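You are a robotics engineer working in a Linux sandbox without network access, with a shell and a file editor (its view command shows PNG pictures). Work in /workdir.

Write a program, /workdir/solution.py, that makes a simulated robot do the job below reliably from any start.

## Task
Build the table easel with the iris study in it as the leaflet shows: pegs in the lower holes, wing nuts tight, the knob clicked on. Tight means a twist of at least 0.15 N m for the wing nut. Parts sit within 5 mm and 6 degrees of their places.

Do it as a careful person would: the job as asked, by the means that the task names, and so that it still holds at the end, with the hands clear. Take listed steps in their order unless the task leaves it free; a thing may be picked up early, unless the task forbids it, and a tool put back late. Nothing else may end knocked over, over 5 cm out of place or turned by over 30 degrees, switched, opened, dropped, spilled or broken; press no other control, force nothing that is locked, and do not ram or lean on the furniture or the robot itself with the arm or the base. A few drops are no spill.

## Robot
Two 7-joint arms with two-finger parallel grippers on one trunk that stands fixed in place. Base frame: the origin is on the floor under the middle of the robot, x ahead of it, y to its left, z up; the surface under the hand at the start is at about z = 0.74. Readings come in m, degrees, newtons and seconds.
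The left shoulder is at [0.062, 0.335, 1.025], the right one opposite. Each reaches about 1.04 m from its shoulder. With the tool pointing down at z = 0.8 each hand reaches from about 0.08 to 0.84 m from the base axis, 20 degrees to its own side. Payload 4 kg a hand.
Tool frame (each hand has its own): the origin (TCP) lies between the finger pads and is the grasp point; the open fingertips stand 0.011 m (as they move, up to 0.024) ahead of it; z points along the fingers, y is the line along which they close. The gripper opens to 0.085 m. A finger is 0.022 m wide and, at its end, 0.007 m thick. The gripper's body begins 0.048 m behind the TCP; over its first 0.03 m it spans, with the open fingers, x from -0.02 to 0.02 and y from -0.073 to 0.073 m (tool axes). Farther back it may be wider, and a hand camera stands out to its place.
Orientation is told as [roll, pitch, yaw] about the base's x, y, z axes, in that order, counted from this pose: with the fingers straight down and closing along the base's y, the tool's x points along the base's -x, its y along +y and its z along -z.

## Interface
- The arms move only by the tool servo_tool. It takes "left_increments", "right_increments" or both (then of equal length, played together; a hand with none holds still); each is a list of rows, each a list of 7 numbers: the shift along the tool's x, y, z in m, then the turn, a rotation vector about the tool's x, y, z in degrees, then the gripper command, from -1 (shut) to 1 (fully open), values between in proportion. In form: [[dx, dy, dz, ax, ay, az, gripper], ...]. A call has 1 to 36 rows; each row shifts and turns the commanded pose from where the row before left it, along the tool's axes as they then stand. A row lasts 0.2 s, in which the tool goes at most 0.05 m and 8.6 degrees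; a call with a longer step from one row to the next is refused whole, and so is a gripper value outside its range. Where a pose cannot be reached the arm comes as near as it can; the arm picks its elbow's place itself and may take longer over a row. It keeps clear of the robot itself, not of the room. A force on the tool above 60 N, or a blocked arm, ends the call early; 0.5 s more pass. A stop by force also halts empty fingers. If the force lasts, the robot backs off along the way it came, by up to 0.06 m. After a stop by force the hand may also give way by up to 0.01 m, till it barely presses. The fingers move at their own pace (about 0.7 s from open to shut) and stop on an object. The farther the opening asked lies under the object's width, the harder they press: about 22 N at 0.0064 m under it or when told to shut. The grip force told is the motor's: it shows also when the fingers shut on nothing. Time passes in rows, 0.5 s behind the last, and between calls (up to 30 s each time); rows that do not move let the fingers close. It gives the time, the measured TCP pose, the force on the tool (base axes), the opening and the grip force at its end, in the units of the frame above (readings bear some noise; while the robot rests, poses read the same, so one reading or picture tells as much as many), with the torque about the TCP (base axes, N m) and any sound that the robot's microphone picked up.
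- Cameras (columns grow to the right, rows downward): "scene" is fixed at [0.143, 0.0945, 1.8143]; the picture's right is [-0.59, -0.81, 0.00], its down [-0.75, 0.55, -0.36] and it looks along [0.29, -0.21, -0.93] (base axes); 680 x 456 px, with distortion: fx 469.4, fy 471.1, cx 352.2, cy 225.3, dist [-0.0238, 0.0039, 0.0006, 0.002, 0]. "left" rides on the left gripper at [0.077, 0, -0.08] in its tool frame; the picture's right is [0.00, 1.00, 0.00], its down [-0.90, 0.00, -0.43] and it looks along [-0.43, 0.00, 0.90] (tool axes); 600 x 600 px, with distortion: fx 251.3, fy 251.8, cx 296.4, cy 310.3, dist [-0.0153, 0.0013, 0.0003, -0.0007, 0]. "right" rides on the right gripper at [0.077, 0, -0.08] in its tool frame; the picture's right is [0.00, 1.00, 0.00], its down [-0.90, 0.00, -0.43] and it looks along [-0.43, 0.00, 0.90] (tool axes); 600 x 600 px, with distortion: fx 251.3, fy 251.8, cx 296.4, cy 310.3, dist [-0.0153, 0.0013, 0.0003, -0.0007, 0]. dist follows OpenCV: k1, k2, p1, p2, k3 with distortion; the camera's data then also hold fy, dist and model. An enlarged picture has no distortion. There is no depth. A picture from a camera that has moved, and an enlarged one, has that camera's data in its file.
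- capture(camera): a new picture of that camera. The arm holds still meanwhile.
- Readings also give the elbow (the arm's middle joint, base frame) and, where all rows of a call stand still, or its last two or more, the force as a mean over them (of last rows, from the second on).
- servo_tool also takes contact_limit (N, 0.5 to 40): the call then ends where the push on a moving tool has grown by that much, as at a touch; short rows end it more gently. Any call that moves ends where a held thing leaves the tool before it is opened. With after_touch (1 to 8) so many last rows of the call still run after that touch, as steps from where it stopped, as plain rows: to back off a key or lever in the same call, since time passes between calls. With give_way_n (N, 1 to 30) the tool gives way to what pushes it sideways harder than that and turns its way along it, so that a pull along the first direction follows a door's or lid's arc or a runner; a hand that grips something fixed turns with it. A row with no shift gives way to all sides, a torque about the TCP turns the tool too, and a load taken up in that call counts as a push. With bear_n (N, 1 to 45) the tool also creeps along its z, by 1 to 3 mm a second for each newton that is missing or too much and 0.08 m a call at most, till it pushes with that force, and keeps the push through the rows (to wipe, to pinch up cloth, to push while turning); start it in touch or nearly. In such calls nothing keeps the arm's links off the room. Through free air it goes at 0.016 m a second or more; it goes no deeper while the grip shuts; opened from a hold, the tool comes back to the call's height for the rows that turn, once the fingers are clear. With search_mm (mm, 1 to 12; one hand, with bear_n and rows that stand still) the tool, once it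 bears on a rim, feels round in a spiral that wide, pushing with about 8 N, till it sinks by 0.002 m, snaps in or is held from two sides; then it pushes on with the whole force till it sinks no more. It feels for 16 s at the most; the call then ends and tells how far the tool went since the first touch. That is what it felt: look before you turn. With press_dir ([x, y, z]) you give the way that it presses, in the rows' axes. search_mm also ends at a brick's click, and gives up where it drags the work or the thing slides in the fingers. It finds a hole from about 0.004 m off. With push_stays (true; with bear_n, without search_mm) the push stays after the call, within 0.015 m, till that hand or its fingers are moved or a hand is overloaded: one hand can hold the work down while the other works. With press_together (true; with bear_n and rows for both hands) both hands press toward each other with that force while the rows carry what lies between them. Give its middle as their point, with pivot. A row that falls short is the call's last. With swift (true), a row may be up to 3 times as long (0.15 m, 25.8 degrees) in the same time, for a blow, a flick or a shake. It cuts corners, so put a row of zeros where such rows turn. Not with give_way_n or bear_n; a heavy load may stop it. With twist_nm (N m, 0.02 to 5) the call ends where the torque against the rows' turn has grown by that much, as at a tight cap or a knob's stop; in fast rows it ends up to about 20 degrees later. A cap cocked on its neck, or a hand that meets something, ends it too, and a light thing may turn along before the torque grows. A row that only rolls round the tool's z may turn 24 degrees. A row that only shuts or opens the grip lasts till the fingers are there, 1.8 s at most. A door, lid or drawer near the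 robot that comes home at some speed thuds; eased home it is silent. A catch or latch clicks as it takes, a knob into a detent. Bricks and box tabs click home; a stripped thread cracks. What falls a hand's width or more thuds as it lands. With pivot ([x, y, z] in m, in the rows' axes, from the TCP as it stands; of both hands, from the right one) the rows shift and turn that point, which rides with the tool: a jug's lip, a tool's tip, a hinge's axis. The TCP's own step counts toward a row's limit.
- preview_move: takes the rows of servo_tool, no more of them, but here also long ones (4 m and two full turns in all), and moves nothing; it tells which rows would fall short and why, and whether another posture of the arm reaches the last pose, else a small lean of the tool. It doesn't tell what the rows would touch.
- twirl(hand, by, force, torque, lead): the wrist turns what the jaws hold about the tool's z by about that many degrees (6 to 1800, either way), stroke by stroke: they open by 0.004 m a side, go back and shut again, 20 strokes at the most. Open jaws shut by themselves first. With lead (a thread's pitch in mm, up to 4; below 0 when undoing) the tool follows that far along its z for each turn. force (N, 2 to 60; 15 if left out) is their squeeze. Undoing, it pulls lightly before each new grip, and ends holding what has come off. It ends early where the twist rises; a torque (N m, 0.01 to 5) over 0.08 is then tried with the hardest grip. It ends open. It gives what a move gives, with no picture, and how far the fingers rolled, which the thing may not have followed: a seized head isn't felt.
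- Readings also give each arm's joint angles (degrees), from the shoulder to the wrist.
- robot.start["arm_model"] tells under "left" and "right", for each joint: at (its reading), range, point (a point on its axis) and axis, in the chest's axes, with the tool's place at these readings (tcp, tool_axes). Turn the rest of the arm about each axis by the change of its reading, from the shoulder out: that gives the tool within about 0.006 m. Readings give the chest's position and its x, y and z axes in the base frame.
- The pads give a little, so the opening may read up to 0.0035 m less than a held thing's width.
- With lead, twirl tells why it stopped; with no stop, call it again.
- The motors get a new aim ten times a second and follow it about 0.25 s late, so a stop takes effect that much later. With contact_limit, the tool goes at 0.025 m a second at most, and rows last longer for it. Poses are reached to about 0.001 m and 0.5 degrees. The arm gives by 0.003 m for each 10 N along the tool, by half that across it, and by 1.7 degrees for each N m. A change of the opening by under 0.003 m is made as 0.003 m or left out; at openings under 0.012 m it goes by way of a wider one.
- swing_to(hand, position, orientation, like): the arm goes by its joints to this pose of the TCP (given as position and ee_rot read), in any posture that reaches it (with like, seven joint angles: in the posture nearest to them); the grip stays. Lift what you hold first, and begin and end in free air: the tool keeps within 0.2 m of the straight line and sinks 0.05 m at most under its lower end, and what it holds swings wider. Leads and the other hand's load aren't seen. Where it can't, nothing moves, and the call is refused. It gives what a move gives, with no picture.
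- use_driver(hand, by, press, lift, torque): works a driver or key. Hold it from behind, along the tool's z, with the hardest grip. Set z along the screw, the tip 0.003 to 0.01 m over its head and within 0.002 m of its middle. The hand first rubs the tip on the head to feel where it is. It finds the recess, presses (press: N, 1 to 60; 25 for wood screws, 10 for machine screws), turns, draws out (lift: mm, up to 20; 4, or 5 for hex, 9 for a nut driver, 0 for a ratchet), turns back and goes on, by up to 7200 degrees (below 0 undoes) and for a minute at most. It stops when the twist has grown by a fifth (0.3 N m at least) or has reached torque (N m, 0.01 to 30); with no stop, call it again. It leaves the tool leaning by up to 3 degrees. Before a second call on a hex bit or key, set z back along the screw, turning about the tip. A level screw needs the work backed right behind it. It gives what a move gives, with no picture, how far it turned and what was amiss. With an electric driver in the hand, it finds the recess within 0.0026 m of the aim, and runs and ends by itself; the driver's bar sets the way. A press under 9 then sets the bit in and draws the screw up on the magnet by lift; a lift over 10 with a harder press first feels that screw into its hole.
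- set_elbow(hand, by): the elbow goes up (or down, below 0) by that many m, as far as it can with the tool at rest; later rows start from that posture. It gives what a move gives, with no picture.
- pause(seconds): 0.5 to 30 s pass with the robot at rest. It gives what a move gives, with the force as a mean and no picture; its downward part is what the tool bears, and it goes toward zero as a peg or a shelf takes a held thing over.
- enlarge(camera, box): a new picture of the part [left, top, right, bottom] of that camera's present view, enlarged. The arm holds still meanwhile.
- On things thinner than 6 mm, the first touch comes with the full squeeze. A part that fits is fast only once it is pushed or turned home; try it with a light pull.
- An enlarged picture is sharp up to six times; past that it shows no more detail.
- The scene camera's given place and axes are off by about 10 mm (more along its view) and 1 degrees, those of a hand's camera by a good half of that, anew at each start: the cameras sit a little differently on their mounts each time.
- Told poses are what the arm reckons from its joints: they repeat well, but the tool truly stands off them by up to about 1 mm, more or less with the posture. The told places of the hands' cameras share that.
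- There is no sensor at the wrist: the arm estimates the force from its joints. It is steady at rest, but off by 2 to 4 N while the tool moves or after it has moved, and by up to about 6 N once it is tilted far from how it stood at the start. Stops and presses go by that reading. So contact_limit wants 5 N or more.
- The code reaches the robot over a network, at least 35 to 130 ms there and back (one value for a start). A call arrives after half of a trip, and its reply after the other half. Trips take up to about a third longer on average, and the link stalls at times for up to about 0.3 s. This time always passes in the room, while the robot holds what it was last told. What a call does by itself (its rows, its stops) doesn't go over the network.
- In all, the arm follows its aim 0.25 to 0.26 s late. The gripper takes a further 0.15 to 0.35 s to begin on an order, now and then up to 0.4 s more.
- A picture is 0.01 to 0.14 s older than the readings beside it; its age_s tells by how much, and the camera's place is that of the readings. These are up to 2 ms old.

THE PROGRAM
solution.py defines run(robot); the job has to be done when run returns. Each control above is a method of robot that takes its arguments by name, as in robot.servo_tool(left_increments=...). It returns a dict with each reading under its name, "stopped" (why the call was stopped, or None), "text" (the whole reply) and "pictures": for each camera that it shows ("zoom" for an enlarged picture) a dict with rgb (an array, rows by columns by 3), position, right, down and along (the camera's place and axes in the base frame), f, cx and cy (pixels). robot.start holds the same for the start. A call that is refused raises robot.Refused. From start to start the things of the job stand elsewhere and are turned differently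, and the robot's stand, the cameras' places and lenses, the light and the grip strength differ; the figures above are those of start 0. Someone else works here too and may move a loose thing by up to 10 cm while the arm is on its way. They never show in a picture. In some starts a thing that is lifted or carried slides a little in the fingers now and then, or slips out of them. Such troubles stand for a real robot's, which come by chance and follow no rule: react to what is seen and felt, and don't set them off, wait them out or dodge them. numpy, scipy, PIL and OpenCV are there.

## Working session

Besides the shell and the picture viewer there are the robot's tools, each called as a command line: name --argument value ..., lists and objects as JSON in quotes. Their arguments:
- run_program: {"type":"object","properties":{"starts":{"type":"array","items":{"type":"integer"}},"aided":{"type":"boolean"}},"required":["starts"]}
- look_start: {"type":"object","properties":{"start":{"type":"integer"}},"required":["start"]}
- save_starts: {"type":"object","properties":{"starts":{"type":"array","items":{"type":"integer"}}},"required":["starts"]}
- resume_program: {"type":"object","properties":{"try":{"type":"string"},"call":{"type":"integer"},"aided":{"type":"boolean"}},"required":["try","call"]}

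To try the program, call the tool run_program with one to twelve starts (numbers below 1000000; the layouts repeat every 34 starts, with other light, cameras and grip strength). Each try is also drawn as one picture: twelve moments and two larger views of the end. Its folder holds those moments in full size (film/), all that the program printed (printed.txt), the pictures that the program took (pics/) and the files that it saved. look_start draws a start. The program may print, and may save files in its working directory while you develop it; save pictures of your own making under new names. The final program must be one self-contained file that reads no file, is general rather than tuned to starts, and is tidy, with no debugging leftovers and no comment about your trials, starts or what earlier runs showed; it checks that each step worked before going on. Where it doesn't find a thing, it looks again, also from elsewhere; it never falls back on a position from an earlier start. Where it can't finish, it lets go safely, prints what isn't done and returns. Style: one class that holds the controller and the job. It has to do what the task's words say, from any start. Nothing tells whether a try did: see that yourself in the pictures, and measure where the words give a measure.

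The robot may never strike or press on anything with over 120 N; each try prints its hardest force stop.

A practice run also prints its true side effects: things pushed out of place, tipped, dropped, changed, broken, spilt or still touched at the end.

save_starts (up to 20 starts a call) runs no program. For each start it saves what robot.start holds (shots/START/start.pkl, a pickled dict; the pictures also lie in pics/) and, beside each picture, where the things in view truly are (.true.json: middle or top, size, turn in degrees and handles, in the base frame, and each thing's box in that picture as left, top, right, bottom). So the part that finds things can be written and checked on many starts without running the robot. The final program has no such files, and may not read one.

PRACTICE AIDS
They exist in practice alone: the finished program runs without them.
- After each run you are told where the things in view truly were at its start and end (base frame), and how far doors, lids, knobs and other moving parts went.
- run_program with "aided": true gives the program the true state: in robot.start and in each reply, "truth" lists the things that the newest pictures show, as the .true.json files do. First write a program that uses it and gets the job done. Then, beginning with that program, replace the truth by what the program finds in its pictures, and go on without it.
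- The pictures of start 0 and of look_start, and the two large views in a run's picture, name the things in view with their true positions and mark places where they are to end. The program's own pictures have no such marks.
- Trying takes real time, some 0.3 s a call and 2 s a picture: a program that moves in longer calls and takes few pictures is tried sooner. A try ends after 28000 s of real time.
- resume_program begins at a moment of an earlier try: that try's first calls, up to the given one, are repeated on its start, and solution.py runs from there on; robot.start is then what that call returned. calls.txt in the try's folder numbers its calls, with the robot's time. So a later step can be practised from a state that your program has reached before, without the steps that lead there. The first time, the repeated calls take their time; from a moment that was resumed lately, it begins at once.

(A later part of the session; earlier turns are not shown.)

```bash
cd /workdir; cat src/q_calib.py src/p_look.py; sed -n 1,130p src/r_survey.py
```

```text
    def viewpoint(self, hands, point, distance, slants, fixed, drawback):
        """A hand, and a free pose and posture for it, that shows a point well from that far; None if there is none.

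        The tool has one of the slants from the vertical; drawback tells what each of its poses costs.
        """
        tools = np.array([turn('z', side) @ turn('y', slant) @ turn('z', yaw) @ frame(FINGERS_DOWN) for slant in slants
                          for side in (range(0, 360, 30) if slant else (0,)) for yaw in range(0, 360, 30)])
        best = Record(cost=np.inf)
        for hand in hands:
            tools[:, :3, 3] = point - tools[:, :3, :3] @ apply(hand.camera, distance * unit((0, -0.3, 1)))
            joints, boxes = postures(hand.arm, tools), placed(hand_boxes(WIDE_OPEN), tools)
            free = (clearance(boxes, fixed) > 0.03) & (lowest(boxes) > self.height + 0.03)
            cost = strain(hand.arm, joints) + np.abs(np.nan_to_num(joints) - self.joints(hand)).max(2) / 120
            cost += np.where(free, drawback(tools), np.inf)[:, None]
            for i, k in zip(*np.unravel_index(np.argsort(cost, None)[:150], cost.shape)):
                if cost[i, k] < best.cost and clearance(link_boxes(hand.arm, joints[i, k])[:, 1:], fixed)[0] > 0.03:
                    best = Record(cost=cost[i, k], hand=hand, pose=tools[i].copy(), joints=joints[i, k])
        return best if np.isfinite(best.cost) else None

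    def look_around(self, hands, point, distance, slants=((0, 20, 40),)):
        """Views of a point from above, one for each set of slants, each from another side."""
        views, poses = [], []
        for choice in slants:
            spot = self.viewpoint(hands, point, distance, choice, self.obstacles(), lambda tools: slant_cost(tools, poses))
            if spot is None:
                continue
            poses.append(spot.pose)
            try:
                self.bring(spot.hand, spot.pose, spot.joints)
            except Trouble as trouble:
                print(f'A look is left out: {trouble}.')
                continue
            if spot.hand.opening < 0.06:
                self.set_jaws(spot.hand, WIDE_OPEN)
            camera = spot.pose @ spot.hand.camera
            views.append(self.picture(spot.hand, apply(camera, [(-0.7, -1.0, 1), (0.7, 0.4, 1)]), 0))
        return views

    def displacement(self, view, parts):
        """How far from their places, all alike, the parts appear in a view."""
        offsets = plane_grid(np.zeros(3), 0.075, 0.0025).reshape(-1, 3)
        stuffs = {tone: foreground(view, tone, (), self.height) for tone in {part.sort.tone for part in parts}}
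        scores = -np.linalg.norm(offsets, axis=1)
        for part in parts:
            outline = outline_of(part.sort, part.pose)
            seen = apply(inverse(view.pose), outline.points + offsets[:, None, None])
            scores += np.nan_to_num(contrasts(look_up(view, stuffs[part.sort.tone], seen))) @ outline.weights
        return offsets[scores > scores.max() - 0.03 * len(parts)].mean(0)

    def calibrate(self, views, rough):
        """Fits together how the cameras sit on their mounts and where the loose parts lie."""
        parts = [part for part in self.loose() if not part.sort.small]
        cameras = [hand for hand in (None, *self.hands) if any(view.hand is hand for view in views)]
        spreads = [s for hand in cameras for s in np.array([6, 6, 12, 10, 10, 10]) * (MM if hand else 2 * MM)]
        spreads += [s for view in views for s in ([0.0003] * 3 + [0.0006] * 3 if view.hand else [1e-6] * 6)]
        spreads += [0.02, 0.02, 0.03] + [0.003, 0.003, 0.05] * len(parts)
        middles = [self.centre(part) for part in parts]
        mounts, poses = {}, {}

        def arrange(numbers):
            sixes, threes = np.split(numbers, [6 * (len(cameras) + len(views))])
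            sixes, threes = sixes.reshape(-1, 6), threes.reshape(-1, 3)
            common = about(np.mean(middles, 0), nudge((*threes[0, :2], 0, 0, 0, threes[0, 2])))
            for part, middle, (x, y, yaw) in zip(parts, middles, threes[1:]):
                poses[id(part)] = common @ about(middle, nudge((x, y, 0, 0, 0, yaw))) @ part.pose
            for hand, six in zip(cameras, sixes):
                mounts[id(hand)] = (hand.mount if hand else self.scene_mount) @ nudge(six)
            eyes = [view.told @ nudge(six) @ mounts[id(view.hand)] for view, six in zip(views, sixes[len(cameras):])]
            return [(part, views[i], eyes[i], part.sort.form, poses[id(part)]) for i, part in pairs]

        def others(part, _):
            return [(each.sort.form.solids, poses[id(each)], -0.0004) for each in parts
                    if each is not part and np.linalg.norm(each.pose[:3, 3] - part.pose[:3, 3]) < 0.25]

        pairs = [(i, part) for i, view in enumerate(views) for part in parts
                 if len(edge_samples(view, part.sort.form, part.pose).uv) > 12]
        start = np.zeros(len(spreads))
        for i, view in enumerate(views if rough else (), len(cameras)):
            start[6 * i:6 * i + 3] = -self.displacement(view, parts) @ view.told[:3, :3]
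        result = fit(arrange, spreads, [10, 8, 6, 4, 3, 2][0 if rough else 3:], others, start)
        arrange(result.numbers)
        for part in parts:
            part.pose = poses[id(part)]
        for hand in filter(None, cameras):
            hand.mount = mounts[id(hand)]
        self.scene_mount = mounts.get(id(None), self.scene_mount)
        for view in views:
            view.pose, view.maps = view.told @ mounts[id(view.hand)], {}
        return result

    # ------------------------------------------------------------ measuring in pictures

    def picture(self, hand, points=None, margin=12):
        """A new view from a hand's camera (from the scene camera for no hand), enlarged round the points."""
        lens = hand.lens if hand else self.scene
        mount = hand.mount if hand else self.scene_mount
        lens.pose = (self.tool(hand) @ hand.camera if hand else lens.told) @ mount
        size = lens.size
        if points is not None:
            uv = np.clip(project(lens, points), 0, size - 1)
            share = float(np.clip(((np.ptp(uv, axis=0) + 2 * margin) / size).max(), 1 / 5, 1))
        if points is None or share > 0.9:
            view = make_view(self.call('capture', camera=lens.camera)['pictures'][lens.camera], lens.camera)
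        else:
            low = np.clip((uv.min(0) + uv.max(0) - share * size) / 2, 0, size * (1 - share))
            box = np.concatenate([low, low + share * size]).astype(int).tolist()
            view = make_view(self.call('enlarge', camera=lens.camera, box=box)['pictures']['zoom'], lens.camera)
        view.hand, view.pose = hand, view.told @ mount
        if hand:
            hand.pictures += 1
            hand.camera = between(hand.camera, inverse(self.tool(hand)) @ view.told, 1 / hand.pictures)
            view.tool = view.told @ inverse(hand.camera)
        view.blockers = [(CHEST[None], np.eye(4), 0.0)]
        for each in self.hands:
            boxes = hand_boxes(float(self.reading(each, 'opening')))
            view.blockers += ([(boxes[:9], self.tool(each), 0.0)] if each is hand
                              else as_blockers(self.arm_boxes(each), -0.008))
        return view

    def adjust(self, views, groups, reach, cover=None, without=None):
        """Fits groups of parts to the views; each group is (parts, pivot, spreads in mm and degrees).

        The result tells the new poses, and for each part how many samples were in sight and matched.
        reach is how far off, in metres, the parts may appear at first. Where the easel is among the
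        parts, it also tells how the other views lie to the first.
        """
        parts = list({id(part): part for members, _, _ in groups for part in members}.values())
        astray = len(views) - 1 if self.done and any(part is self.parts[0] for part in parts) else 0
        spreads = np.array([spread for _, _, spread in groups] + [CAMERA_PLAY] * astray) * ([MM] * 3 + [np.pi / 180] * 3)
        free, starts = spreads > 0, [view.pose for view in views]
        pivots = [(pivot, inverse(pivot)) for _, pivot, _ in groups]
        poses, eyes = {}, list(starts)

        def arrange(numbers):
            sixes = np.zeros(spreads.shape)
            sixes[free] = numbers
            poses.update({id(part): part.pose for part in parts})
            for (members, _, _), (pivot, back), six in list(zip(groups, pivots, sixes))[::-1]:
                motion = pivot @ nudge(six) @ back
                poses.update({id(part): motion @ poses[id(part)] for part in members})
            eyes[1:1 + astray] = [start @ nudge(six) for start, six in zip(starts[1:], sixes[len(groups):])]
            return [(part, view, eye, part.sort.form, poses[id(part)]) for view, eye in zip(views, eyes) for part in parts]

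        def others(part, _):
            return [(each.sort.form.solids, poses.get(id(each), each.pose), -0.0004) for each in self.parts
                    if each is not part and each is not without and each.pose is not None
                    and np.linalg.norm(each.pose[:3, 3] - part.pose[:3, 3]) < 0.35]

        near = np.median([np.linalg.norm(self.centre(part) - starts[0][:3, 3]) for part in parts])
        widest = float(np.clip(reach * views[0].f / near, 3, 30))
        prior, count = np.diag(spreads[free] ** 2), free[:len(groups)].sum()
        prior[:count, :count] += 0 if cover is None else cover
        result = fit(arrange, prior, [r for r in (widest, widest / 2, widest / 4) if r > 3] + [3, 2], others)
        sights = arrange(result.numbers)
        for view, start in zip(views, starts):
            view.pose = start
        result.poses, result.eyes = {key: rigid(pose) for key, pose in poses.items()}, list(zip(views, eyes))
        result.score, result.cover = result.count * (result.share - 0.4), result.cover[:count, :count]
        result.seen = {id(part): (0, 0.0) for part in parts}
        for (part, *_), (count, share) in zip(sights, result.support):
            before = result.seen[id(part)]
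            result.seen[id(part)] = (before[0] + count, (before[0] * before[1] + count * share) / max(before[0] + count, 1))
        return result

    def accept(self, result):
        """Takes over the poses that a fit has found."""
        for part in self.parts:
            part.pose = result.poses.get(id(part), part.pose)
        for view, eye in result.eyes:
            view.pose = eye
        if self.done:
            self.site = self.parts[0].pose

    def refit(self, views, parts, pivot, spread, starts, reach):
        """Fits a rigid group of parts from where it is thought to be and from other starts, and keeps what fits best."""
        homes, best = [part.pose for part in parts], None
        for start in [np.eye(4), *starts]:
            for part, home in zip(parts, homes):
                part.pose = pivot @ start @ inverse(pivot) @ home
            result = self.adjust(views, [(parts, pivot @ start, spread)], reach)
            if best is None or result.score > best.score + 3 + 0.1 * abs(best.score):
                best = result
        self.accept(best)
        return best

    def find_easel(self, view, point):
        """Fits the easel to a view; it may have been shoved a little, or turned about a point."""
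        for far in (1, 2, 3):
            starts = [start for side in (-far, far)
                      for start in (shift(x=0.005 * side), shift(y=0.005 * side), turn('z', 3.3 * side))]
            result = self.refit([view], self.built(), frame(self.site[:3, :3], point), (3, 3, 1, 0, 0, 2), starts, 0.005)
            if result.count <= 40 or result.share > 0.65:
                return
        if result.share < 0.4:
            raise Trouble('the easel is not where it was')

    # ------------------------------------------------------------ surveying the room

    def resting_place(self, hand):
        """A pose and posture beside the trunk in which the arm hides little of the table from the scene camera."""
        side, choices = np.sign(hand.arm.shoulder[1]), []
        watched = apply(inverse(self.scene.pose), plane_grid(self.middle, 0.45, 0.03))
        for angle in (15, 40, 65, 90):
            place = hand.arm.shoulder + apply(turn('z', side * angle), (0.33, 0, 0.09))
            poses = np.array([pose_from_reading(place, (0, 0, side * (angle + yaw))) for yaw in (-30, 10, 50, 90)])
            joints = postures(hand.arm, poses)
            cost = strain(hand.arm, joints) + np.abs(np.nan_to_num(joints) - self.joints(hand)).max(2) / 300
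            for i, k in zip(*np.unravel_index(np.argsort(cost, None)[:4], cost.shape)):
                if np.isfinite(cost[i, k]):
                    mask = silhouette(self.scene, as_blockers(self.arm_boxes(hand, joints[i, k]), 0.0))
                    hides = np.nanmean(look_up(self.scene, mask, watched))
                    choices.append(Record(pose=poses[i], joints=joints[i, k],
                                          cost=cost[i, k] + 12 * hides + abs(angle - 30) / 150))
        return min(choices, key=lambda choice: choice.cost)

    def park(self, hand):
        if apart(self.tool(hand), hand.rest.pose)[0] > 0.02:
            self.travel(hand, hand.rest.pose, hand.rest.joints)

    def bring(self, hand, pose, joints):
        """Takes a hand to a pose over the table, with the other one out of the way."""
        self.park(self.other(hand))
        self.travel(hand, pose, joints)

    def read_room(self, view):
        """Finds the table's edges and the leaflet in a view; tells whether they showed well."""
        corner, lengths = table_corner(view, self.middle, np.arange(-60, 91))
        spots = plane_grid(self.middle, 0.7, 0.01).reshape(-1, 3)
        local = apply(inverse(corner), spots)
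        yaws = heading(corner[:3, 0]) - 90 + np.arange(-36, 37, 2.0)
        paper = tone_map(view, 'paper')
        board, score = best_places(view, (paper - np.nanpercentile(paper, 30)) / 0.25, board_outline(),
                                   spots[(local[:, 0] > 0.25) & (local[:, 1] < -0.1)], yaws, 1)[0]
        depth = apply(inverse(corner), board[:3, 3])[0] + 0.19
        self.table = Record(pose=corner, depth=depth)
        self.fixtures['leaflet'] = np.concatenate([placed(block(440, (-8, 30), (-10, 310))[None], board @ BOARD_LEAN)[0],
                                                   placed(block(440, (60, 260), (0, 100))[None], board)[0]])
        self.fixtures['wall'] = placed(block((0, 500), 3000, (-700, 1500))[None], corner @ shift(depth))[0]
        return min(lengths[0] / 0.25, lengths[1] / 0.1, score / 0.5) > 0.88 ** (self.spent[0] - 1)

    def stuff(self, view, tone, without=None):
        """The map of a view that shows where there is such stuff, with the things that are known blanked out."""
        if tone not in view.maps:
            view.maps[tone] = foreground(view, tone, as_blockers(self.fixtures['leaflet'], -0.005), self.height)
        covered = silhouette(view, as_blockers(self.fixtures.get('rack', ()), -0.002))
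        for part in self.parts:
            if part is not without and part.pose is not None:
                if view.maps.get(id(part), [None])[0] is not part.pose:
                    view.maps[id(part)] = part.pose, silhouette(view, [(part.sort.form.solids, part.pose, -0.001)])
                covered |= view.maps[id(part)][1]
        return np.where(covered, np.nan, view.maps[tone])

    def guesses(self, view, name, any_way):
        """Yields the poses in which the outline of a kind of part shows on the table in a view."""
        sort = KINDS[name]
        stuff, points = self.stuff(view, sort.tone), plane_grid(self.middle, 0.75, 0.003)
        for rest in sort.rests if any_way else sort.rests[:1]:
            rest = moved(rest, RACK_FLOOR * UP) if name == 'study' and rest[2, 2] > 0.9 else rest
            outline = outline_of(sort, rest)
            tops = apply(inverse(view.pose), points + outline.points[:, :2, 2].max() * UP)
            spots = points[ndimage.binary_dilation(look_up(view, stuff, tops) > 0.4, iterations=4)]
            spots = spots[self.within(spots) > 0]
            pace = np.clip(np.degrees(0.007 / np.ptp(outline.points[..., :2], axis=(0, 1)).max()), 2, 15)
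            yaws = np.arange(0, 360 if sort.small else 180, pace)
            for place, score in best_places(view, stuff, outline, spots, yaws, 6) if len(spots) else ():
                if score > 0.35:
                    yield place @ rest
                    yield flipped(sort, place @ rest)

    def rated(self, name, pose, views, sag=0.0, without=None):
        """A part fitted to the views from this pose on, with a mark up to 1 for how well it shows in the best two."""
        sort = KINDS[name]
        guess = Record(name=name, sort=sort, pose=pose)
        spread = (3, 3, sag, 0, 0, min(0.4 / np.ptp(sort.form.bounds, axis=1).max(), 12))
        rolls = bool(name == 'nut' and abs(pose[2, 2]) < 0.2)
        groups = [([guess], shift(*self.centre(guess)), spread)] + [([guess], pose, (0, 0, 0, 0, 0, 15))] * rolls
        result = self.adjust(views, groups, 0.005, without=without)
        guess.pose, marks = result.poses[id(guess)], []
        outline = outline_of(sort, guess.pose)
        for view, (count, share) in zip(views, result.support):
            contrast, sight = stands_out(view, self.stuff(view, sort.tone, without), outline)
            if count > 8 and sight > 0.45:
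                marks.append(0.6 * share + 0.4 * contrast - 0.3 * max(0.8 - sight, 0))
        guess.mark, guess.sighted = float(np.mean(sorted(marks)[-2:] or [0])), bool(marks)
        guess.share, guess.score = result.share, result.score
        guess.pose = unrolled(guess.pose, pose) if rolls else guess.pose
        sight = self.centre(guess) - views[0].pose[:3, 3]
        guess.pose = moved(guess.pose, sight * (pose[2, 3] - guess.pose[2, 3]) / sight[2])
        return guess

    def likeliest(self, part, views, sag=0.0):
        """Of the ways in which a part may lie within its outline, the one that the views bear out best."""
        first = self.rated(part.name, part.pose, views, sag, part)
        for offset in np.array([(1, 0, 0), (0, 1, 0), (-1, 0, 0), (0, -1, 0)]) * 0.004 if first.share < 0.8 else ():
            other = self.rated(part.name, moved(part.pose, offset), views, sag, part)
            first = other if other.score > first.score + 2 + 0.1 * abs(first.score) else first
        guesses = [first] + [self.rated(part.name, pose, views, sag, part) for pose in lookalikes(part.sort, first.pose)[1:]]
        for guess in guesses:
            if part.name == 'study':
                guess.score = 10 * sum(painted(view, guess.pose) for view in views)
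            elif part.name == 'upright':
                guess.score += 20 * sum(bored(view, guess.pose) for view in views)
            elif guess.pose[2, :3] @ part.sort.rests[0][2, :3] < -0.9:
                guess.score -= 0.2 * abs(guess.score)
            guess.expected = guess is first
        return max(guesses, key=lambda guess: guess.score + guess.expected * (3 + 0.1 * abs(guess.score)))

    def detect(self, view, views, least, any_way=False, sag=0.0):
        """Looks in a view for the parts that are missing, the large ones first, and takes those that the views bear out."""
        for small in (False, True):
            names = {part.name for part in self.missing() if part.sort.small == small}
            found = [self.rated(name, pose, [view], sag) for name in sorted(names) for pose in self.guesses(view, name, any_way)]
            found = [self.rated(guess.name, guess.pose, views, sag) for guess in found if guess.mark > least - 0.12]
            for guess, (name, place) in itertools.product(found, self.mirages):
                guess.mark -= 0.1 * (guess.name == name and np.linalg.norm(self.centre(guess) - place) < 0.008)
            for guess in sorted(found, key=lambda guess: -guess.mark):
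                part = next((part for part in self.missing() if part.name == guess.name), None)
                hull = placed(guess.sort.form.hull, guess.pose)
                met = [each for each in self.parts
                       if each.pose is not None and clearance(hull, hull_at(each.sort, each.pose))[0] < -0.003]
                if (part and guess.mark > least and clearance(hull, self.fixtures['leaflet'])[0] > -0.003
                        and all(any_way and each.sort.small > small and self.number(each) >= self.done for each in met)):
                    for each in met:
                        self.lose(each)
                    part.pose, part.last = guess.pose, None
```

```bash
cd /workdir; grep -h "survey done" runs/04[3-6]*/printed.txt | cut -c1-150; ls runs/046_start27/pics | head -30
```

```text
[35 #22] survey done; missing ['sole', 'foot', 'foot', 'upright', 'peg', 'peg', 'trough', 'ledge', 'rail', 'nut', 'nut', 'mast', 'study', 'knob'] moun
[83 #43] survey done; missing ['sole', 'foot', 'foot', 'upright', 'peg', 'peg', 'trough', 'ledge', 'rail', 'nut', 'nut', 'study', 'knob'] mounts [0. 0
[102 #51] survey done; missing ['sole', 'foot', 'foot', 'upright', 'peg', 'peg', 'trough', 'ledge', 'rail', 'nut', 'nut', 'study', 'knob'] mounts [0. 
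[114 #59] survey done; missing ['sole', 'foot', 'foot', 'upright', 'peg', 'peg', 'trough', 'ledge', 'rail', 'nut', 'nut', 'study', 'knob'] mounts [0. 
[126 #67] survey done; missing ['sole', 'foot', 'foot', 'upright', 'peg', 'peg', 'trough', 'ledge', 'rail', 'nut', 'nut', 'study', 'knob'] mounts [0. 
[139 #75] survey done; missing ['sole', 'foot', 'foot', 'upright', 'peg', 'peg', 'trough', 'ledge', 'rail', 'nut', 'nut', 'study', 'knob'] mounts [0. 
[152 #83] survey done; missing ['sole', 'foot', 'foot', 'upright', 'peg', 'peg', 'trough', 'ledge', 'rail', 'nut', 'nut', 'study', 'knob'] mounts [0. 
[189 #104] survey done; missing ['sole', 'foot', 'upright', 'peg', 'peg', 'trough', 'ledge', 'rail', 'nut', 'nut', 'study', 'knob'] mounts [0. 0. 0. 0
[229 #125] survey done; missing ['sole', 'foot', 'upright', 'peg', 'peg', 'trough', 'ledge', 'nut', 'nut', 'mast', 'study', 'knob'] mounts [-0.61 -3.0
[258 #133] survey done; missing ['sole', 'foot', 'upright', 'peg', 'peg', 'trough', 'ledge', 'nut', 'nut', 'mast', 'study', 'knob'] mounts [-0.61 -3.0
[296 #154] survey done; missing ['sole', 'peg', 'peg', 'nut', 'nut', 'knob'] mounts [-0.94 -3.05  7.25 -0.2   0.44 -0.  ] [ 4.2   5.96 -0.82  0.43 -0.
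[351 #175] survey done; missing ['sole', 'peg', 'peg', 'nut', 'nut', 'knob'] mounts [-0.52 -3.82  7.39 -0.29  0.34  0.18] [ 3.64  5.29 -1.19  0.28 -0.
[409 #196] survey done; missing ['sole', 'peg', 'peg', 'nut', 'nut', 'knob'] mounts [-0.68 -3.61  6.95 -0.33  0.29  0.23] [ 3.74  5.99 -1.01  0.39 -0.
[470 #217] survey done; missing ['sole', 'foot', 'upright', 'peg', 'peg', 'trough', 'nut', 'nut', 'mast', 'knob'] mounts [-0.53 -3.51  7.25 -0.3   0.2
[526 #242] survey done; missing ['sole', 'foot', 'upright', 'peg', 'peg', 'ledge', 'rail', 'nut', 'nut', 'knob'] mounts [-0.6  -3.43  7.11 -0.28  0.3 
[579 #263] survey done; missing ['sole', 'foot', 'upright', 'peg', 'peg', 'trough', 'nut', 'nut', 'mast', 'knob'] mounts [-0.36 -3.47  6.6  -0.33  0.2
[634 #284] survey done; missing ['sole', 'foot', 'upright', 'peg', 'peg', 'trough', 'nut', 'nut', 'mast', 'knob'] mounts [-0.41 -3.97  7.35 -0.33  0.2
[662 #292] survey done; missing ['sole', 'foot', 'upright', 'peg', 'peg', 'trough', 'nut', 'nut', 'mast', 'knob'] mounts [-0.41 -3.97  7.35 -0.33  0.2
[701 #313] survey done; missing ['sole', 'foot', 'upright', 'peg', 'peg', 'trough', 'nut', 'nut', 'mast', 'knob'] mounts [-0.57 -3.68  7.25 -0.31  0.2
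[749 #334] survey done; missing ['sole', 'upright', 'peg', 'peg', 'trough', 'nut', 'nut', 'mast', 'knob'] mounts [-0.79 -3.92  7.66 -0.26  0.3   0.31]
[801 #355] survey done; missing ['sole', 'upright', 'peg', 'peg', 'trough', 'nut', 'nut', 'mast', 'study', 'knob'] mounts [-0.38 -3.7   6.92 -0.27  0.
[856 #376] survey done; missing ['sole', 'foot', 'upright', 'peg', 'peg', 'trough', 'nut', 'nut', 'mast', 'knob'] mounts [ 0.07 -3.5   7.01 -0.25  0.1
[914 #397] survey done; missing ['sole', 'foot', 'upright', 'peg', 'peg', 'trough', 'nut', 'nut', 'mast', 'knob'] mounts [-0.57 -3.79  7.43 -0.31  0.2
[38 #20] survey done; missing ['upright', 'upright', 'peg', 'peg', 'trough', 'ledge', 'rail', 'nut', 'nut', 'mast', 'knob'] mounts [0. 0. 0. 0. 0. 0.]
[83 #39] survey done; missing ['sole', 'peg', 'peg', 'ledge', 'rail', 'nut', 'nut', 'study', 'knob'] mounts [-2.78 -2.71  1.41  0.28  0.12 -0.79] [-2.
[137 #58] survey done; missing ['sole', 'peg', 'peg', 'ledge', 'rail', 'nut', 'nut', 'knob'] mounts [-2.72 -2.6   0.84  0.3   0.18 -0.86] [-2.46  4.39
[191 #77] survey done; missing ['sole', 'peg', 'peg', 'ledge', 'rail', 'nut', 'nut', 'knob'] mounts [-2.58 -2.54  0.99  0.3   0.15 -0.85] [-2.63  4.52
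[242 #96] survey done; missing ['sole', 'peg', 'peg', 'ledge', 'rail', 'nut', 'nut', 'knob'] mounts [-2.61 -2.67  0.97  0.28  0.19 -0.89] [-3.19  4.4 
[296 #115] survey done; missing ['sole', 'peg', 'peg', 'ledge', 'rail', 'nut', 'nut', 'study', 'knob'] mounts [-2.72 -2.84  1.14  0.28  0.2  -0.88] [-
[351 #134] survey done; missing ['sole', 'peg', 'peg', 'ledge', 'rail', 'nut', 'nut', 'knob'] mounts [-2.94 -2.66  0.87  0.26  0.19 -0.88] [-2.45  4.1
[404 #153] survey done; missing ['sole', 'peg', 'peg', 'ledge', 'rail', 'nut', 'nut', 'knob'] mounts [-2.7  -2.76  0.96  0.27  0.15 -0.83] [-2.49  4.5
[454 #172] survey done; missing ['sole', 'peg', 'peg', 'ledge', 'rail', 'nut', 'nut', 'knob'] mounts [-2.8  -2.65  0.92  0.31  0.19 -0.92] [-3.24  4.4
[507 #191] survey done; missing ['sole', 'peg', 'peg', 'ledge', 'rail', 'nut', 'nut', 'knob'] mounts [-2.8  -2.64  1.02  0.28  0.19 -0.88] [-3.12  4.5
[563 #210] survey done; missing ['sole', 'peg', 'peg', 'ledge', 'rail', 'nut', 'nut', 'study', 'knob'] mounts [-2.81 -2.74  0.93  0.28  0.21 -0.89] [-
[616 #229] survey done; missing ['sole', 'peg', 'peg', 'ledge', 'rail', 'nut', 'nut', 'knob'] mounts [-2.88 -2.73  0.8   0.27  0.21 -0.9 ] [-2.25  4.5
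[664 #248] survey done; missing ['sole', 'peg', 'peg', 'ledge', 'rail', 'nut', 'nut', 'knob'] mounts [-2.72 -2.83  0.95  0.27  0.2  -0.91] [-3.33  4.2
[719 #267] survey done; missing ['sole', 'peg', 'peg', 'ledge', 'rail', 'nut', 'nut', 'study', 'knob'] mounts [-2.98 -2.81  0.9   0.26  0.2  -0.88] [-
[774 #286] survey done; missing ['sole', 'peg', 'peg', 'ledge', 'rail', 'nut', 'nut', 'knob'] mounts [-2.84 -2.79  0.75  0.26  0.18 -0.85] [-2.33  4.3
[827 #305] survey done; missing ['sole', 'peg', 'peg', 'ledge', 'rail', 'nut', 'nut', 'knob'] mounts [-2.81 -2.78  1.03  0.29  0.17 -0.91] [-2.73  4.5
[876 #324] survey done; missing ['sole', 'peg', 'peg', 'ledge', 'rail', 'nut', 'nut', 'knob'] mounts [-2.9  -2.72  0.81  0.28  0.22 -0.93] [-3.17  4.4
[931 #343] survey done; missing ['sole', 'peg', 'peg', 'ledge', 'rail', 'nut', 'nut', 'knob'] mounts [-2.79 -2.59  1.03  0.3   0.19 -0.88] [-3.08  4.5
[987 #362] survey done; missing ['sole', 'peg', 'peg', 'ledge', 'rail', 'nut', 'nut', 'knob'] mounts [-2.7  -2.6   1.05  0.29  0.17 -0.87] [-2.52  4.2
[1046 #381] survey done; missing ['sole', 'upright', 'peg', 'peg', 'ledge', 'rail', 'nut', 'nut', 'knob'] mounts [-2.79 -2.62  1.05  0.28  0.19 -0.89]
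[1106 #400] survey done; missing ['sole', 'peg', 'peg', 'ledge', 'rail', 'nut', 'nut', 'knob'] mounts [-2.83 -2.79  1.03  0.27  0.19 -0.89] [-2.37  4.
[1159 #419] survey done; missing ['sole', 'peg', 'peg', 'ledge', 'rail', 'nut', 'nut', 'knob'] mounts [-2.77 -2.72  1.05  0.28  0.17 -0.87] [-2.59  4.
[1208 #438] survey done; missing ['sole', 'peg', 'peg', 'ledge', 'rail', 'nut', 'nut', 'study', 'knob'] mounts [-2.71 -2.79  1.03  0.28  0.17 -0.88] [
[32 #19] survey done; missing ['foot', 'upright', 'peg', 'peg', 'trough', 'ledge', 'rail', 'nut', 'nut', 'study', 'knob'] mounts [0. 0. 0. 0. 0. 0.] [
[73 #37] survey done; missing ['sole', 'peg', 'peg', 'ledge', 'rail', 'nut', 'nut', 'knob'] mounts [ 4.55  0.7  -6.36  0.01  0.25 -0.21] [-1.97  1.05 
[122 #55] survey done; missing ['sole', 'peg', 'peg', 'ledge', 'rail', 'nut', 'nut', 'knob'] mounts [ 4.4   0.7  -6.41 -0.02  0.28 -0.29] [-1.53  1.22
[173 #73] survey done; missing ['sole', 'peg', 'peg', 'ledge', 'rail', 'nut', 'nut', 'knob'] mounts [ 4.47  0.56 -6.32 -0.04  0.28 -0.25] [-1.62  1.14
[218 #91] survey done; missing ['sole', 'peg', 'peg', 'ledge', 'rail', 'nut', 'nut', 'knob'] mounts [ 4.56  0.44 -6.35 -0.06  0.25 -0.17] [-2.45  1.31
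[268 #109] survey done; missing ['sole', 'peg', 'peg', 'ledge', 'rail', 'nut', 'nut', 'knob'] mounts [ 4.45  0.66 -6.47 -0.03  0.28 -0.26] [-1.33  1.4
[319 #127] survey done; missing ['sole', 'peg', 'peg', 'ledge', 'rail', 'nut', 'nut', 'knob'] mounts [ 4.62  0.31 -6.23 -0.06  0.22 -0.2 ] [-1.4   1.0
[362 #145] survey done; missing ['sole', 'peg', 'peg', 'ledge', 'rail', 'nut', 'nut', 'knob'] mounts [ 4.78  0.41 -6.37 -0.06  0.21 -0.17] [-2.46  1.1
[413 #163] survey done; missing ['sole', 'peg', 'peg', 'ledge', 'rail', 'nut', 'nut', 'knob'] mounts [ 4.26  0.47 -6.32 -0.06  0.3  -0.26] [-1.36  1.2
[465 #181] survey done; missing ['sole', 'peg', 'peg', 'ledge', 'rail', 'nut', 'nut', 'knob'] mounts [ 4.25  0.74 -6.5  -0.03  0.33 -0.26] [-1.61  1.2
[507 #199] survey done; missing ['sole', 'peg', 'peg', 'ledge', 'rail', 'nut', 'nut', 'knob'] mounts [ 4.59  0.74 -6.54 -0.03  0.24 -0.2 ] [-2.48  1.5
[558 #217] survey done; missing ['sole', 'peg', 'peg', 'ledge', 'rail', 'nut', 'nut', 'knob'] mounts [ 4.58  0.51 -6.38 -0.03  0.25 -0.23] [-1.2   1.3
[609 #235] survey done; missing ['sole', 'peg', 'peg', 'ledge', 'rail', 'nut', 'nut', 'knob'] mounts [ 4.39  0.5  -6.31 -0.04  0.28 -0.22] [-1.5   1.1
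[653 #253] survey done; missing ['sole', 'peg', 'peg', 'ledge', 'rail', 'nut', 'nut', 'knob'] mounts [ 4.64  0.29 -6.62 -0.1   0.25 -0.24] [-2.73  1.5
[703 #271] survey done; missing ['sole', 'peg', 'peg', 'ledge', 'rail', 'nut', 'nut', 'knob'] mounts [ 4.44  0.64 -6.52 -0.04  0.28 -0.24] [-1.31  1.2
[755 #289] survey done; missing ['sole', 'peg', 'peg', 'ledge', 'rail', 'nut', 'nut', 'knob'] mounts [ 4.31  0.63 -6.28 -0.04  0.31 -0.3 ] [-1.62  1.2
[798 #307] survey done; missing ['sole', 'peg', 'peg', 'ledge', 'rail', 'nut', 'nut', 'knob'] mounts [ 4.51  0.65 -6.36 -0.03  0.27 -0.24] [-2.04  1.5
[848 #325] survey done; missing ['sole', 'peg', 'peg', 'ledge', 'rail', 'nut', 'nut', 'knob'] mounts [ 4.49  0.61 -6.38 -0.04  0.26 -0.23] [-1.23  1.2
[899 #343] survey done; missing ['sole', 'peg', 'peg', 'ledge', 'rail', 'nut', 'nut', 'knob'] mounts [ 4.56  0.43 -6.42 -0.06  0.25 -0.22] [-1.3   1.2
[942 #361] survey done; missing ['sole', 'peg', 'peg', 'ledge', 'rail', 'nut', 'nut', 'knob'] mounts [ 4.73  0.43 -6.48 -0.05  0.22 -0.17] [-2.55  1.1
[994 #379] survey done; missing ['sole', 'peg', 'peg', 'ledge', 'rail', 'nut', 'nut', 'knob'] mounts [ 4.68  0.46 -6.47 -0.04  0.25 -0.23] [-1.19  1.3
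[1046 #397] survey done; missing ['sole', 'peg', 'peg', 'ledge', 'rail', 'nut', 'nut', 'knob'] mounts [ 4.58  0.46 -6.38 -0.05  0.26 -0.24] [-1.57  1.
[1090 #415] survey done; missing ['sole', 'peg', 'peg', 'ledge', 'rail', 'nut', 'nut', 'knob'] mounts [ 4.52  0.45 -6.48 -0.06  0.25 -0.16] [-2.52  1.
[36 #19] survey done; missing ['foot', 'upright', 'peg', 'peg', 'ledge', 'rail', 'nut', 'nut', 'knob'] mounts [0. 0. 0. 0. 0. 0.] [0. 0. 0. 0. 0. 0.]
[81 #37] survey done; missing ['upright', 'peg', 'peg', 'ledge', 'rail', 'nut', 'nut', 'study', 'knob'] mounts [-4.56  2.25  1.38  0.13 -0.2   0.18] [
[134 #55] survey done; missing ['upright', 'peg', 'peg', 'ledge', 'rail', 'nut', 'nut', 'knob'] mounts [-4.18  2.45  1.16  0.15 -0.28  0.23] [ 1.77  0
[188 #73] survey done; missing ['upright', 'peg', 'peg', 'ledge', 'rail', 'nut', 'nut', 'knob'] mounts [-4.15  2.07  1.16  0.12 -0.28  0.21] [ 1.86  0
[236 #91] survey done; missing ['sole', 'upright', 'peg', 'peg', 'ledge', 'rail', 'nut', 'nut', 'study', 'knob'] mounts [-4.18  2.03  1.27  0.12 -0.25
[290 #109] survey done; missing ['upright', 'peg', 'peg', 'ledge', 'rail', 'nut', 'nut', 'knob'] mounts [-4.02  2.32  1.29  0.14 -0.33  0.26] [ 2.05  
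[343 #127] survey done; missing ['sole', 'upright', 'peg', 'peg', 'ledge', 'rail', 'nut', 'nut', 'study', 'knob'] mounts [-4.3   2.05  1.1   0.11 -0.2
[394 #145] survey done; missing ['upright', 'peg', 'peg', 'ledge', 'rail', 'nut', 'nut', 'knob'] mounts [-4.19  2.19  1.35  0.15 -0.28  0.19] [ 2.    
[438 #163] survey done; missing ['sole', 'upright', 'peg', 'peg', 'ledge', 'rail', 'nut', 'nut', 'study', 'knob'] mounts [-4.09  2.2   1.23  0.11 -0.3
[493 #181] survey done; missing ['sole', 'upright', 'peg', 'peg', 'ledge', 'rail', 'nut', 'nut', 'study', 'knob'] mounts [-3.81  2.27  1.34  0.15 -0.3
[546 #199] survey done; missing ['sole', 'upright', 'peg', 'peg', 'ledge', 'rail', 'nut', 'nut', 'knob'] mounts [-3.97  2.42  1.22  0.15 -0.34  0.25] 
[597 #217] survey done; missing ['sole', 'upright', 'peg', 'peg', 'ledge', 'rail', 'nut', 'nut', 'knob'] mounts [-4.25  1.98  1.56  0.12 -0.21  0.16] 
[646 #235] survey done; missing ['upright', 'peg', 'peg', 'ledge', 'rail', 'nut', 'nut', 'knob'] mounts [-4.25  2.05  1.57  0.12 -0.26  0.23] [ 2.05  
[700 #253] survey done; missing ['sole', 'upright', 'peg', 'peg', 'ledge', 'rail', 'nut', 'nut', 'knob'] mounts [-4.36  2.04  1.41  0.12 -0.25  0.19] 
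[755 #271] survey done; missing ['sole', 'upright', 'peg', 'peg', 'ledge', 'rail', 'nut', 'nut', 'knob'] mounts [-4.24  2.09  1.53  0.11 -0.25  0.2 ] 
[808 #289] survey done; missing ['upright', 'peg', 'peg', 'ledge', 'rail', 'nut', 'nut', 'study', 'knob'] mounts [-4.11  1.87  1.54  0.12 -0.2   0.15]
[854 #307] survey done; missing ['sole', 'upright', 'peg', 'peg', 'ledge', 'rail', 'nut', 'nut', 'knob'] mounts [-4.25  2.5   1.03  0.17 -0.29  0.24] 
[907 #325] survey done; missing ['sole', 'upright', 'peg', 'peg', 'ledge', 'rail', 'nut', 'nut', 'study', 'knob'] mounts [-4.34  1.94  1.44  0.1  -0.2
[961 #343] survey done; missing ['upright', 'peg', 'peg', 'ledge', 'rail', 'nut', 'nut', 'knob'] mounts [-4.11  2.28  1.29  0.16 -0.3   0.22] [ 1.8   
[1016 #361] survey done; missing ['sole', 'upright', 'peg', 'peg', 'ledge', 'rail', 'nut', 'nut', 'knob'] mounts [-4.22  2.22  1.4   0.12 -0.28  0.22]
[1064 #379] survey done; missing ['upright', 'peg', 'peg', 'ledge', 'rail', 'nut', 'nut', 'study', 'knob'] mounts [-4.17  1.88  1.51  0.11 -0.27  0.22
[1120 #397] survey done; missing ['sole', 'upright', 'peg', 'peg', 'ledge', 'rail', 'nut', 'nut', 'study', 'knob'] mounts [-3.97  2.36  1.11  0.14 -0.
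[1173 #415] survey done; missing ['upright', 'peg', 'peg', 'ledge', 'rail', 'nut', 'nut', 'study', 'knob'] mounts [-4.21  2.36  1.39  0.16 -0.26  0.21
[38 #19] survey done; missing [] mounts [ 1.48 -3.72  2.43 -0.44 -0.33 -0.23] [ 0.54 -3.83  7.17 -0.25  0.08 -0.58]
[37 #19] survey done; missing [] mounts [-3.91  1.01 -4.91 -0.11 -0.08  0.4 ] [ 1.29  5.06  1.08 -0.89 -0.32 -0.05]
[39 #19] survey done; missing [] mounts [-2.36 -4.97 -2.08 -0.1   0.87 -0.18] [ 2.17 -0.35 15.15 -0.63  0.46  0.33]
[37 #19] survey done; missing [] mounts [ -7.49   2.98 -13.01  -0.13  -0.35   0.11] [ 0.93 -2.51 -0.42 -0.08  0.29 -0.22]
[38 #19] survey done; missing [] mounts [-0.33  0.68  1.46 -0.37 -0.17  0.65] [ 2.25  0.07 11.04 -0.62 -0.23 -0.75]
[34 #19] survey done; missing [] mounts [-3.04 -5.05  5.88 -0.21 -0.12 -0.2 ] [  7.98  -0.53 -13.46   0.02  -0.04  -0.2 ]
[38 #19] survey done; missing [] mounts [-0.58  5.32 -8.37 -0.3  -0.02 -0.27] [-1.11 -2.94 -3.87 -0.04  0.47 -0.02]
[38 #20] survey done; missing [] mounts [  0.97  -3.32 -18.57   0.45   0.56  -0.21] [-1.29  2.86  8.98 -0.66  0.25  0.07]
[49 #26] survey done; missing [] mounts [-1.18 -0.02 -8.03 -0.11  0.1   0.4 ] [ 6.94  0.64 -4.15 -0.06  0.1   0.12]
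[37 #20] survey done; missing [] mounts [ -0.74  -1.19 -10.33   0.35  -0.05  -0.51] [ 5.05 -1.06  0.06 -0.5   0.31  0.37]
[90 #29] survey done; missing [] mounts [-4.5  -5.17 -1.51  1.12 -0.3  -0.36] [-2.22  2.26 -0.65  0.33 -0.01 -0.02]
[14 #9] survey done; missing ['sole', 'foot', 'foot', 'upright', 'upright', 'peg', 'peg', 'trough', 'ledge', 'rail', 'nut', 'nut', 'mast', 'study', 'c
[59 #35] survey done; missing [] mounts [ 3.73  8.34 -6.73 -1.06  0.3   0.43] [ 3.63  2.62 10.77  0.11 -0.47  0.67]
[38 #19] survey done; missing [] mounts [-4.64 -4.75 -2.25  0.19  0.59 -0.05] [ 0.07 -4.26 -4.13 -0.14  0.46  0.14]
[38 #20] survey done; missing [] mounts [ 2.47 -3.8  12.31 -0.36 -0.07  0.34] [ 5.08 -1.34 -0.23  0.32 -0.15 -0.1 ]
[34 #19] survey done; missing [] mounts [ 3.49 -2.33  5.07  0.39 -0.03 -0.24] [ 5.07 -2.17 -6.16  0.18  0.17  0.41]
[40 #19] survey done; missing [] mounts [ 0.26 -0.39 -1.84  0.   -0.05 -0.18] [ 0.74  0.31  5.66 -0.26 -0.05  0.07]
[158 #56] survey done; missing ['study'] mounts [-3.03 -2.75 -5.25  0.35 -0.6   0.39] [-1.13 -1.82 -7.59  0.13 -0.85 -0.56]
[37 #19] survey done; missing [] mounts [-0.3   1.71  1.26 -0.22  0.57 -0.24] [ 3.99  0.15  7.53 -0.37 -0.36  0.01]
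[34 #19] survey done; missing [] mounts [-0.94  3.25  2.11  0.02 -0.47 -0.25] [ 3.27  1.72  9.2   0.72  0.07 -0.58]
[33 #19] survey done; missing [] mounts [ 4.84 -4.55  2.45  0.52  0.19  0.08] [-2.22 -2.64 -5.82 -0.29  0.25 -0.06]
[33 #19] survey done; missing [] mounts [ 0.1  -3.55  3.05  0.19  0.27 -0.28] [-3.45 -1.81 -5.24 -0.1   0.49 -0.28]
[37 #19] survey done; missing [] mounts [ 3.1  -0.36 -2.26 -0.69  0.23 -0.39] [-1.45  2.31 -8.95 -0.52  0.55 -0.39]
000_left.json
000_left.png
000_right.json
000_right.png
000_scene.json
000_scene.png
004_scene.json
004_scene.png
005_zoom.json
005_zoom.png
006_zoom.json
006_zoom.png
007_zoom.json
007_zoom.png
009_zoom.json
009_zoom.png
012_zoom.json
012_zoom.png
014_zoom.json
014_zoom.png
018_zoom.json
018_zoom.png
021_zoom.json
021_zoom.png
023_zoom.json
023_zoom.png
026_zoom.json
026_zoom.png
027_right.json
027_right.png
```

```bash
cd /workdir; for r in runs/045* runs/046*; do echo -n "$r: "; grep -h "calibrate" $r/printed.txt | head -3 | sed 's/.*calibrate//' | tr '\n' ';'; echo; done; sed -n 130,239p src/r_survey.py; grep -n "detect\|look" runs/046_start27/printed.txt | sed -n 30,50p | cut -c1-200
```

```text
runs/045_start10:  4031 0.93; 6594 0.93;
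runs/045_start12:  5316 0.93; 8328 0.91;
runs/045_start14:  3854 0.92; 8137 0.93;
runs/045_start15:  4134 0.89; 6969 0.94;
runs/045_start19:  6526 0.93; 7533 0.93;
runs/045_start5:  3723 0.93; 7084 0.93;
runs/045_start7:  3848 0.94; 6419 0.93;
runs/045_start9:  3488 0.95; 6376 0.91;
runs/046_start20:  4000 0.94; 6705 0.92;
runs/046_start21:  5462 0.93; 8038 0.91;
runs/046_start22:  5568 0.93; 7494 0.93;
runs/046_start23:  5766 0.94; 7662 0.94;
runs/046_start24:  4315 0.93; 7546 0.92;
runs/046_start25:  5457 0.93; 7517 0.91;
runs/046_start26:  5513 0.93; 7309 0.93;
runs/046_start27:  3393 0.79; 7425 0.69;
runs/046_start28:  4801 0.95; 7284 0.94;
runs/046_start29:  5510 0.93; 7595 0.92;
                    part.pose, part.last = guess.pose, None
                    part.pose = self.likeliest(part, views, sag).pose
                    if part.name == 'study' and part.pose[2, 2] > 0.9:
                        self.fixtures['rack'] = placed(RACK[None], part.pose)[0]

    def find_room(self):
        """Looks till the table's edges and the leaflet show well, and returns the view that shows them."""
        for hand in (None, None, *self.hands):
            spot = hand and self.viewpoint([hand], self.middle, 0.5, (20, 40), self.obstacles(), slant_cost)
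            if spot:
                self.bring(hand, spot.pose, spot.joints)
            view = self.picture(hand)
            if self.read_room(view):
                return view
        raise Trouble('the table and the leaflet cannot be made out')

    def survey(self):
        """Finds the table, the leaflet and the parts, and how the cameras sit on their mounts."""
        self.fixtures['unseen'] = placed(block((250, 1500), 3000, (0, 940))[None], np.eye(4))[0]
        for hand in self.hands:
            hand.rest = self.resting_place(hand)
        for hand in self.hands:
            self.park(hand)
        overview = self.find_room()
        self.fixtures['unseen'] = placed(block((250, 1500), 3000, (0, 880))[None], np.eye(4))[0]
        tiles = [self.picture(None, apply(self.table.pose @ shift(0.22, y), corners(block(480, 420, (0, 50)))))
                 for y in (-0.17, -0.42, -0.67)]
        views = []
        for hand in self.hands:
            out = (self.middle - hand.arm.shoulder) * (1, 1, 0)
            point = self.middle - unit(out) * max(np.linalg.norm(out) - 0.58, 0)
            views += self.look_around([hand], point, 0.33, ((0, 20), (0, 20), (40,)))
        for view in views:
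            if sum(not part.sort.small for part in self.loose()) < 4:
                self.detect(view, [view], 0.7, sag=8)
        if sum(not part.sort.small for part in self.loose()) < 3:
            raise Trouble('too few parts are in sight')
        self.calibrate(views + tiles, True)
        for part in self.loose():
            self.lose(part)
        self.fixtures.pop('rack', None)
        overview.pose = overview.told @ (overview.hand.mount if overview.hand else self.scene_mount)
        self.read_room(overview)
        for least, view in itertools.product((0.75, 0.65), tiles + views):
            self.detect(view, views + tiles, least)
        self.calibrate(views + tiles, False)
        self.search()
        del self.fixtures['unseen']

    def outlooks(self, near):
        """Yields views from one place after another, first of the table round a point and then of all the rest."""
        for hand in self.hands:
            if apart(self.tool(hand), hand.rest.pose)[0] > 0.02:
                yield self.picture(hand)
        for hand in self.hands:
            self.park(hand)
        yield self.picture(None, near + corners(block(400, 400, (0, 50))))
        yield from self.look_around(self.hands, near, 0.3, ((0, 20), (20, 40)))
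        points = apply(self.table.pose, [(x, y, 0) for x in (0.12, 0.36) for y in np.arange(-0.12, -1.0, -0.22)])
        points = sorted(points, key=lambda point: np.linalg.norm(point - near))
        for hand in self.hands:
            self.park(hand)
        for point in points:
            yield self.picture(None, point + corners(block(340, 340, (0, 50))))
        for point in points:
            yield from self.look_around(self.hands, point, 0.3)

    def search(self):
        """Looks for the missing parts, in whatever way they may lie."""
        near = next((part.last for part in self.missing() if part.last is not None), self.middle)
        views = []
        for view in self.outlooks(np.array([*near[:2], self.height])) if self.missing() else ():
            views = [view, *views[:3]]
            self.detect(view, views, 0.72 if len(views) < 4 else 0.66, any_way=True)
            if not self.missing():
                break
        for part in self.missing():
            part.last, self.mirages = None, []
        self.ghosts = []

    def verify(self, view, parts, least):
        """Makes sure that a view shows the loose parts that it should, and measures those seen from close by."""
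        for part in parts:
            guess = self.rated(part.name, part.pose, [view], without=part)
            if guess.sighted and guess.mark < least:
                self.lose(part)
            elif view.hand and (guess.mark > 0.65 or not guess.sighted and guess.share > 0.7):
                part.pose = guess.pose
        gone = next((part for part in parts if part.pose is None), None)
        if gone:
            raise Trouble(f'the {gone.name} is not where it was')

    def look_over(self, hand, part):
        """Measures a lying part and its neighbours from close by; tells whether it lies the way it was thought to."""
        view = self.picture(hand, apply(part.pose, corners(part.sort.form.bounds + (-0.025, 0.025))))
        near = [each for each in self.loose() if each is not part and each.name != 'study'
                and clearance(hull_at(each.sort, each.pose)[None], hull_at(part.sort, part.pose))[0] < 0.04]
        guess = self.likeliest(part, [view])
        if (guess.mark if guess.sighted else guess.share) < 0.5:
            self.disbelieve(part)
            raise Trouble(f'the {part.name} is not where it was')
        part.pose = guess.pose
        self.verify(view, near, 0.35)
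        return guess.expected

    def glance(self):
        """Makes sure with the scene camera that nobody has moved a loose part."""
        parts = self.loose()
        points = np.concatenate([apply(part.pose, corners(part.sort.form.bounds)) for part in parts])
        self.verify(self.picture(None, points), parts, 0.3)
48:[141 #62]   detect right 0.66 [] cpu 0.61
49:[145 #64]   detect right 0.66 [] cpu 0.55
50:[152 #67]   detect left 0.66 [] cpu 0.51
51:[159 #70]   detect right 0.66 [] cpu 0.39
52:[162 #72]   detect right 0.66 [] cpu 0.41
55:[171 #74]   look nut mark 0.82 True share 0.73 scores [35, 37, 36, 26, 35, 5] up [-0.  1.  0.] moved [0.73 0.07] 0.55 true [ 5.13 -4.36 -0.5 ]
66:[184 #82]   detect right 0.72 [('peg', [0.568, -0.159, 0.747]), ('nut', [0.535, -0.199, 0.746])] cpu 1.5
68:[187 #84]   look peg mark 0.65 True share 0.62 scores [18, 1, 0, -7, -13] up [0. 1. 0.] moved [1.79 0.64] 3.87 true [ 2.67 -6.32  0.  ]
71:[187 #85]   detect right 0.72 [('knob', [0.513, -0.155, 0.748])] cpu 1.15
73:[190 #87]   look peg mark 0.64 True share 0.6 scores [17, 0, -1, -4, -5] up [0. 1. 0.] moved [-0.44  0.08] 0.14 true [ 3.12 -6.4   0.  ]
78:[206 #99]   look peg mark 0.75 True share 0.67 scores [-18, -11, -16, 23, -11] up [0. 1. 0.] moved [-1.92  0.78] 0.09 true [ 6.29 -3.66  0.  ]
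81:[206 #100]   detect right 0.72 [] cpu 0.5
83:[219 #102]   detect scene 0.72 [] cpu 0.61
84:[232 #108]   detect right 0.72 [] cpu 0.65
85:[232 #108]   detect left 0.66 [('peg', [0.48, -0.075, 0.747])] cpu 1.13
87:[241 #111]   look nut mark 0.13 True share 0.21 scores [-20, -25, -28, -26, -28, -19] up [-0.  1. -0.] moved [ 0.92 -0.07] 3.41 true [ 3.6  -5.62 -0.5 ]
90:[241 #112]   detect right 0.72 [('nut', [0.544, -0.21, 0.746])] cpu 0.79
93:[245 #114]   look nut mark 0.66 True share 0.57 scores [16, -19, -13, 12, 14, -3] up [ 0.    0.86 -0.52] moved [-1.91 -1.11] 1.24 true [-2.38  6.56  0.3 ]
96:[245 #115]   detect right 0.72 [] cpu 0.66
98:[250 #117]   detect scene 0.72 [] cpu 0.89
99:[259 #122]   detect right 0.72 [] cpu 1.39
```

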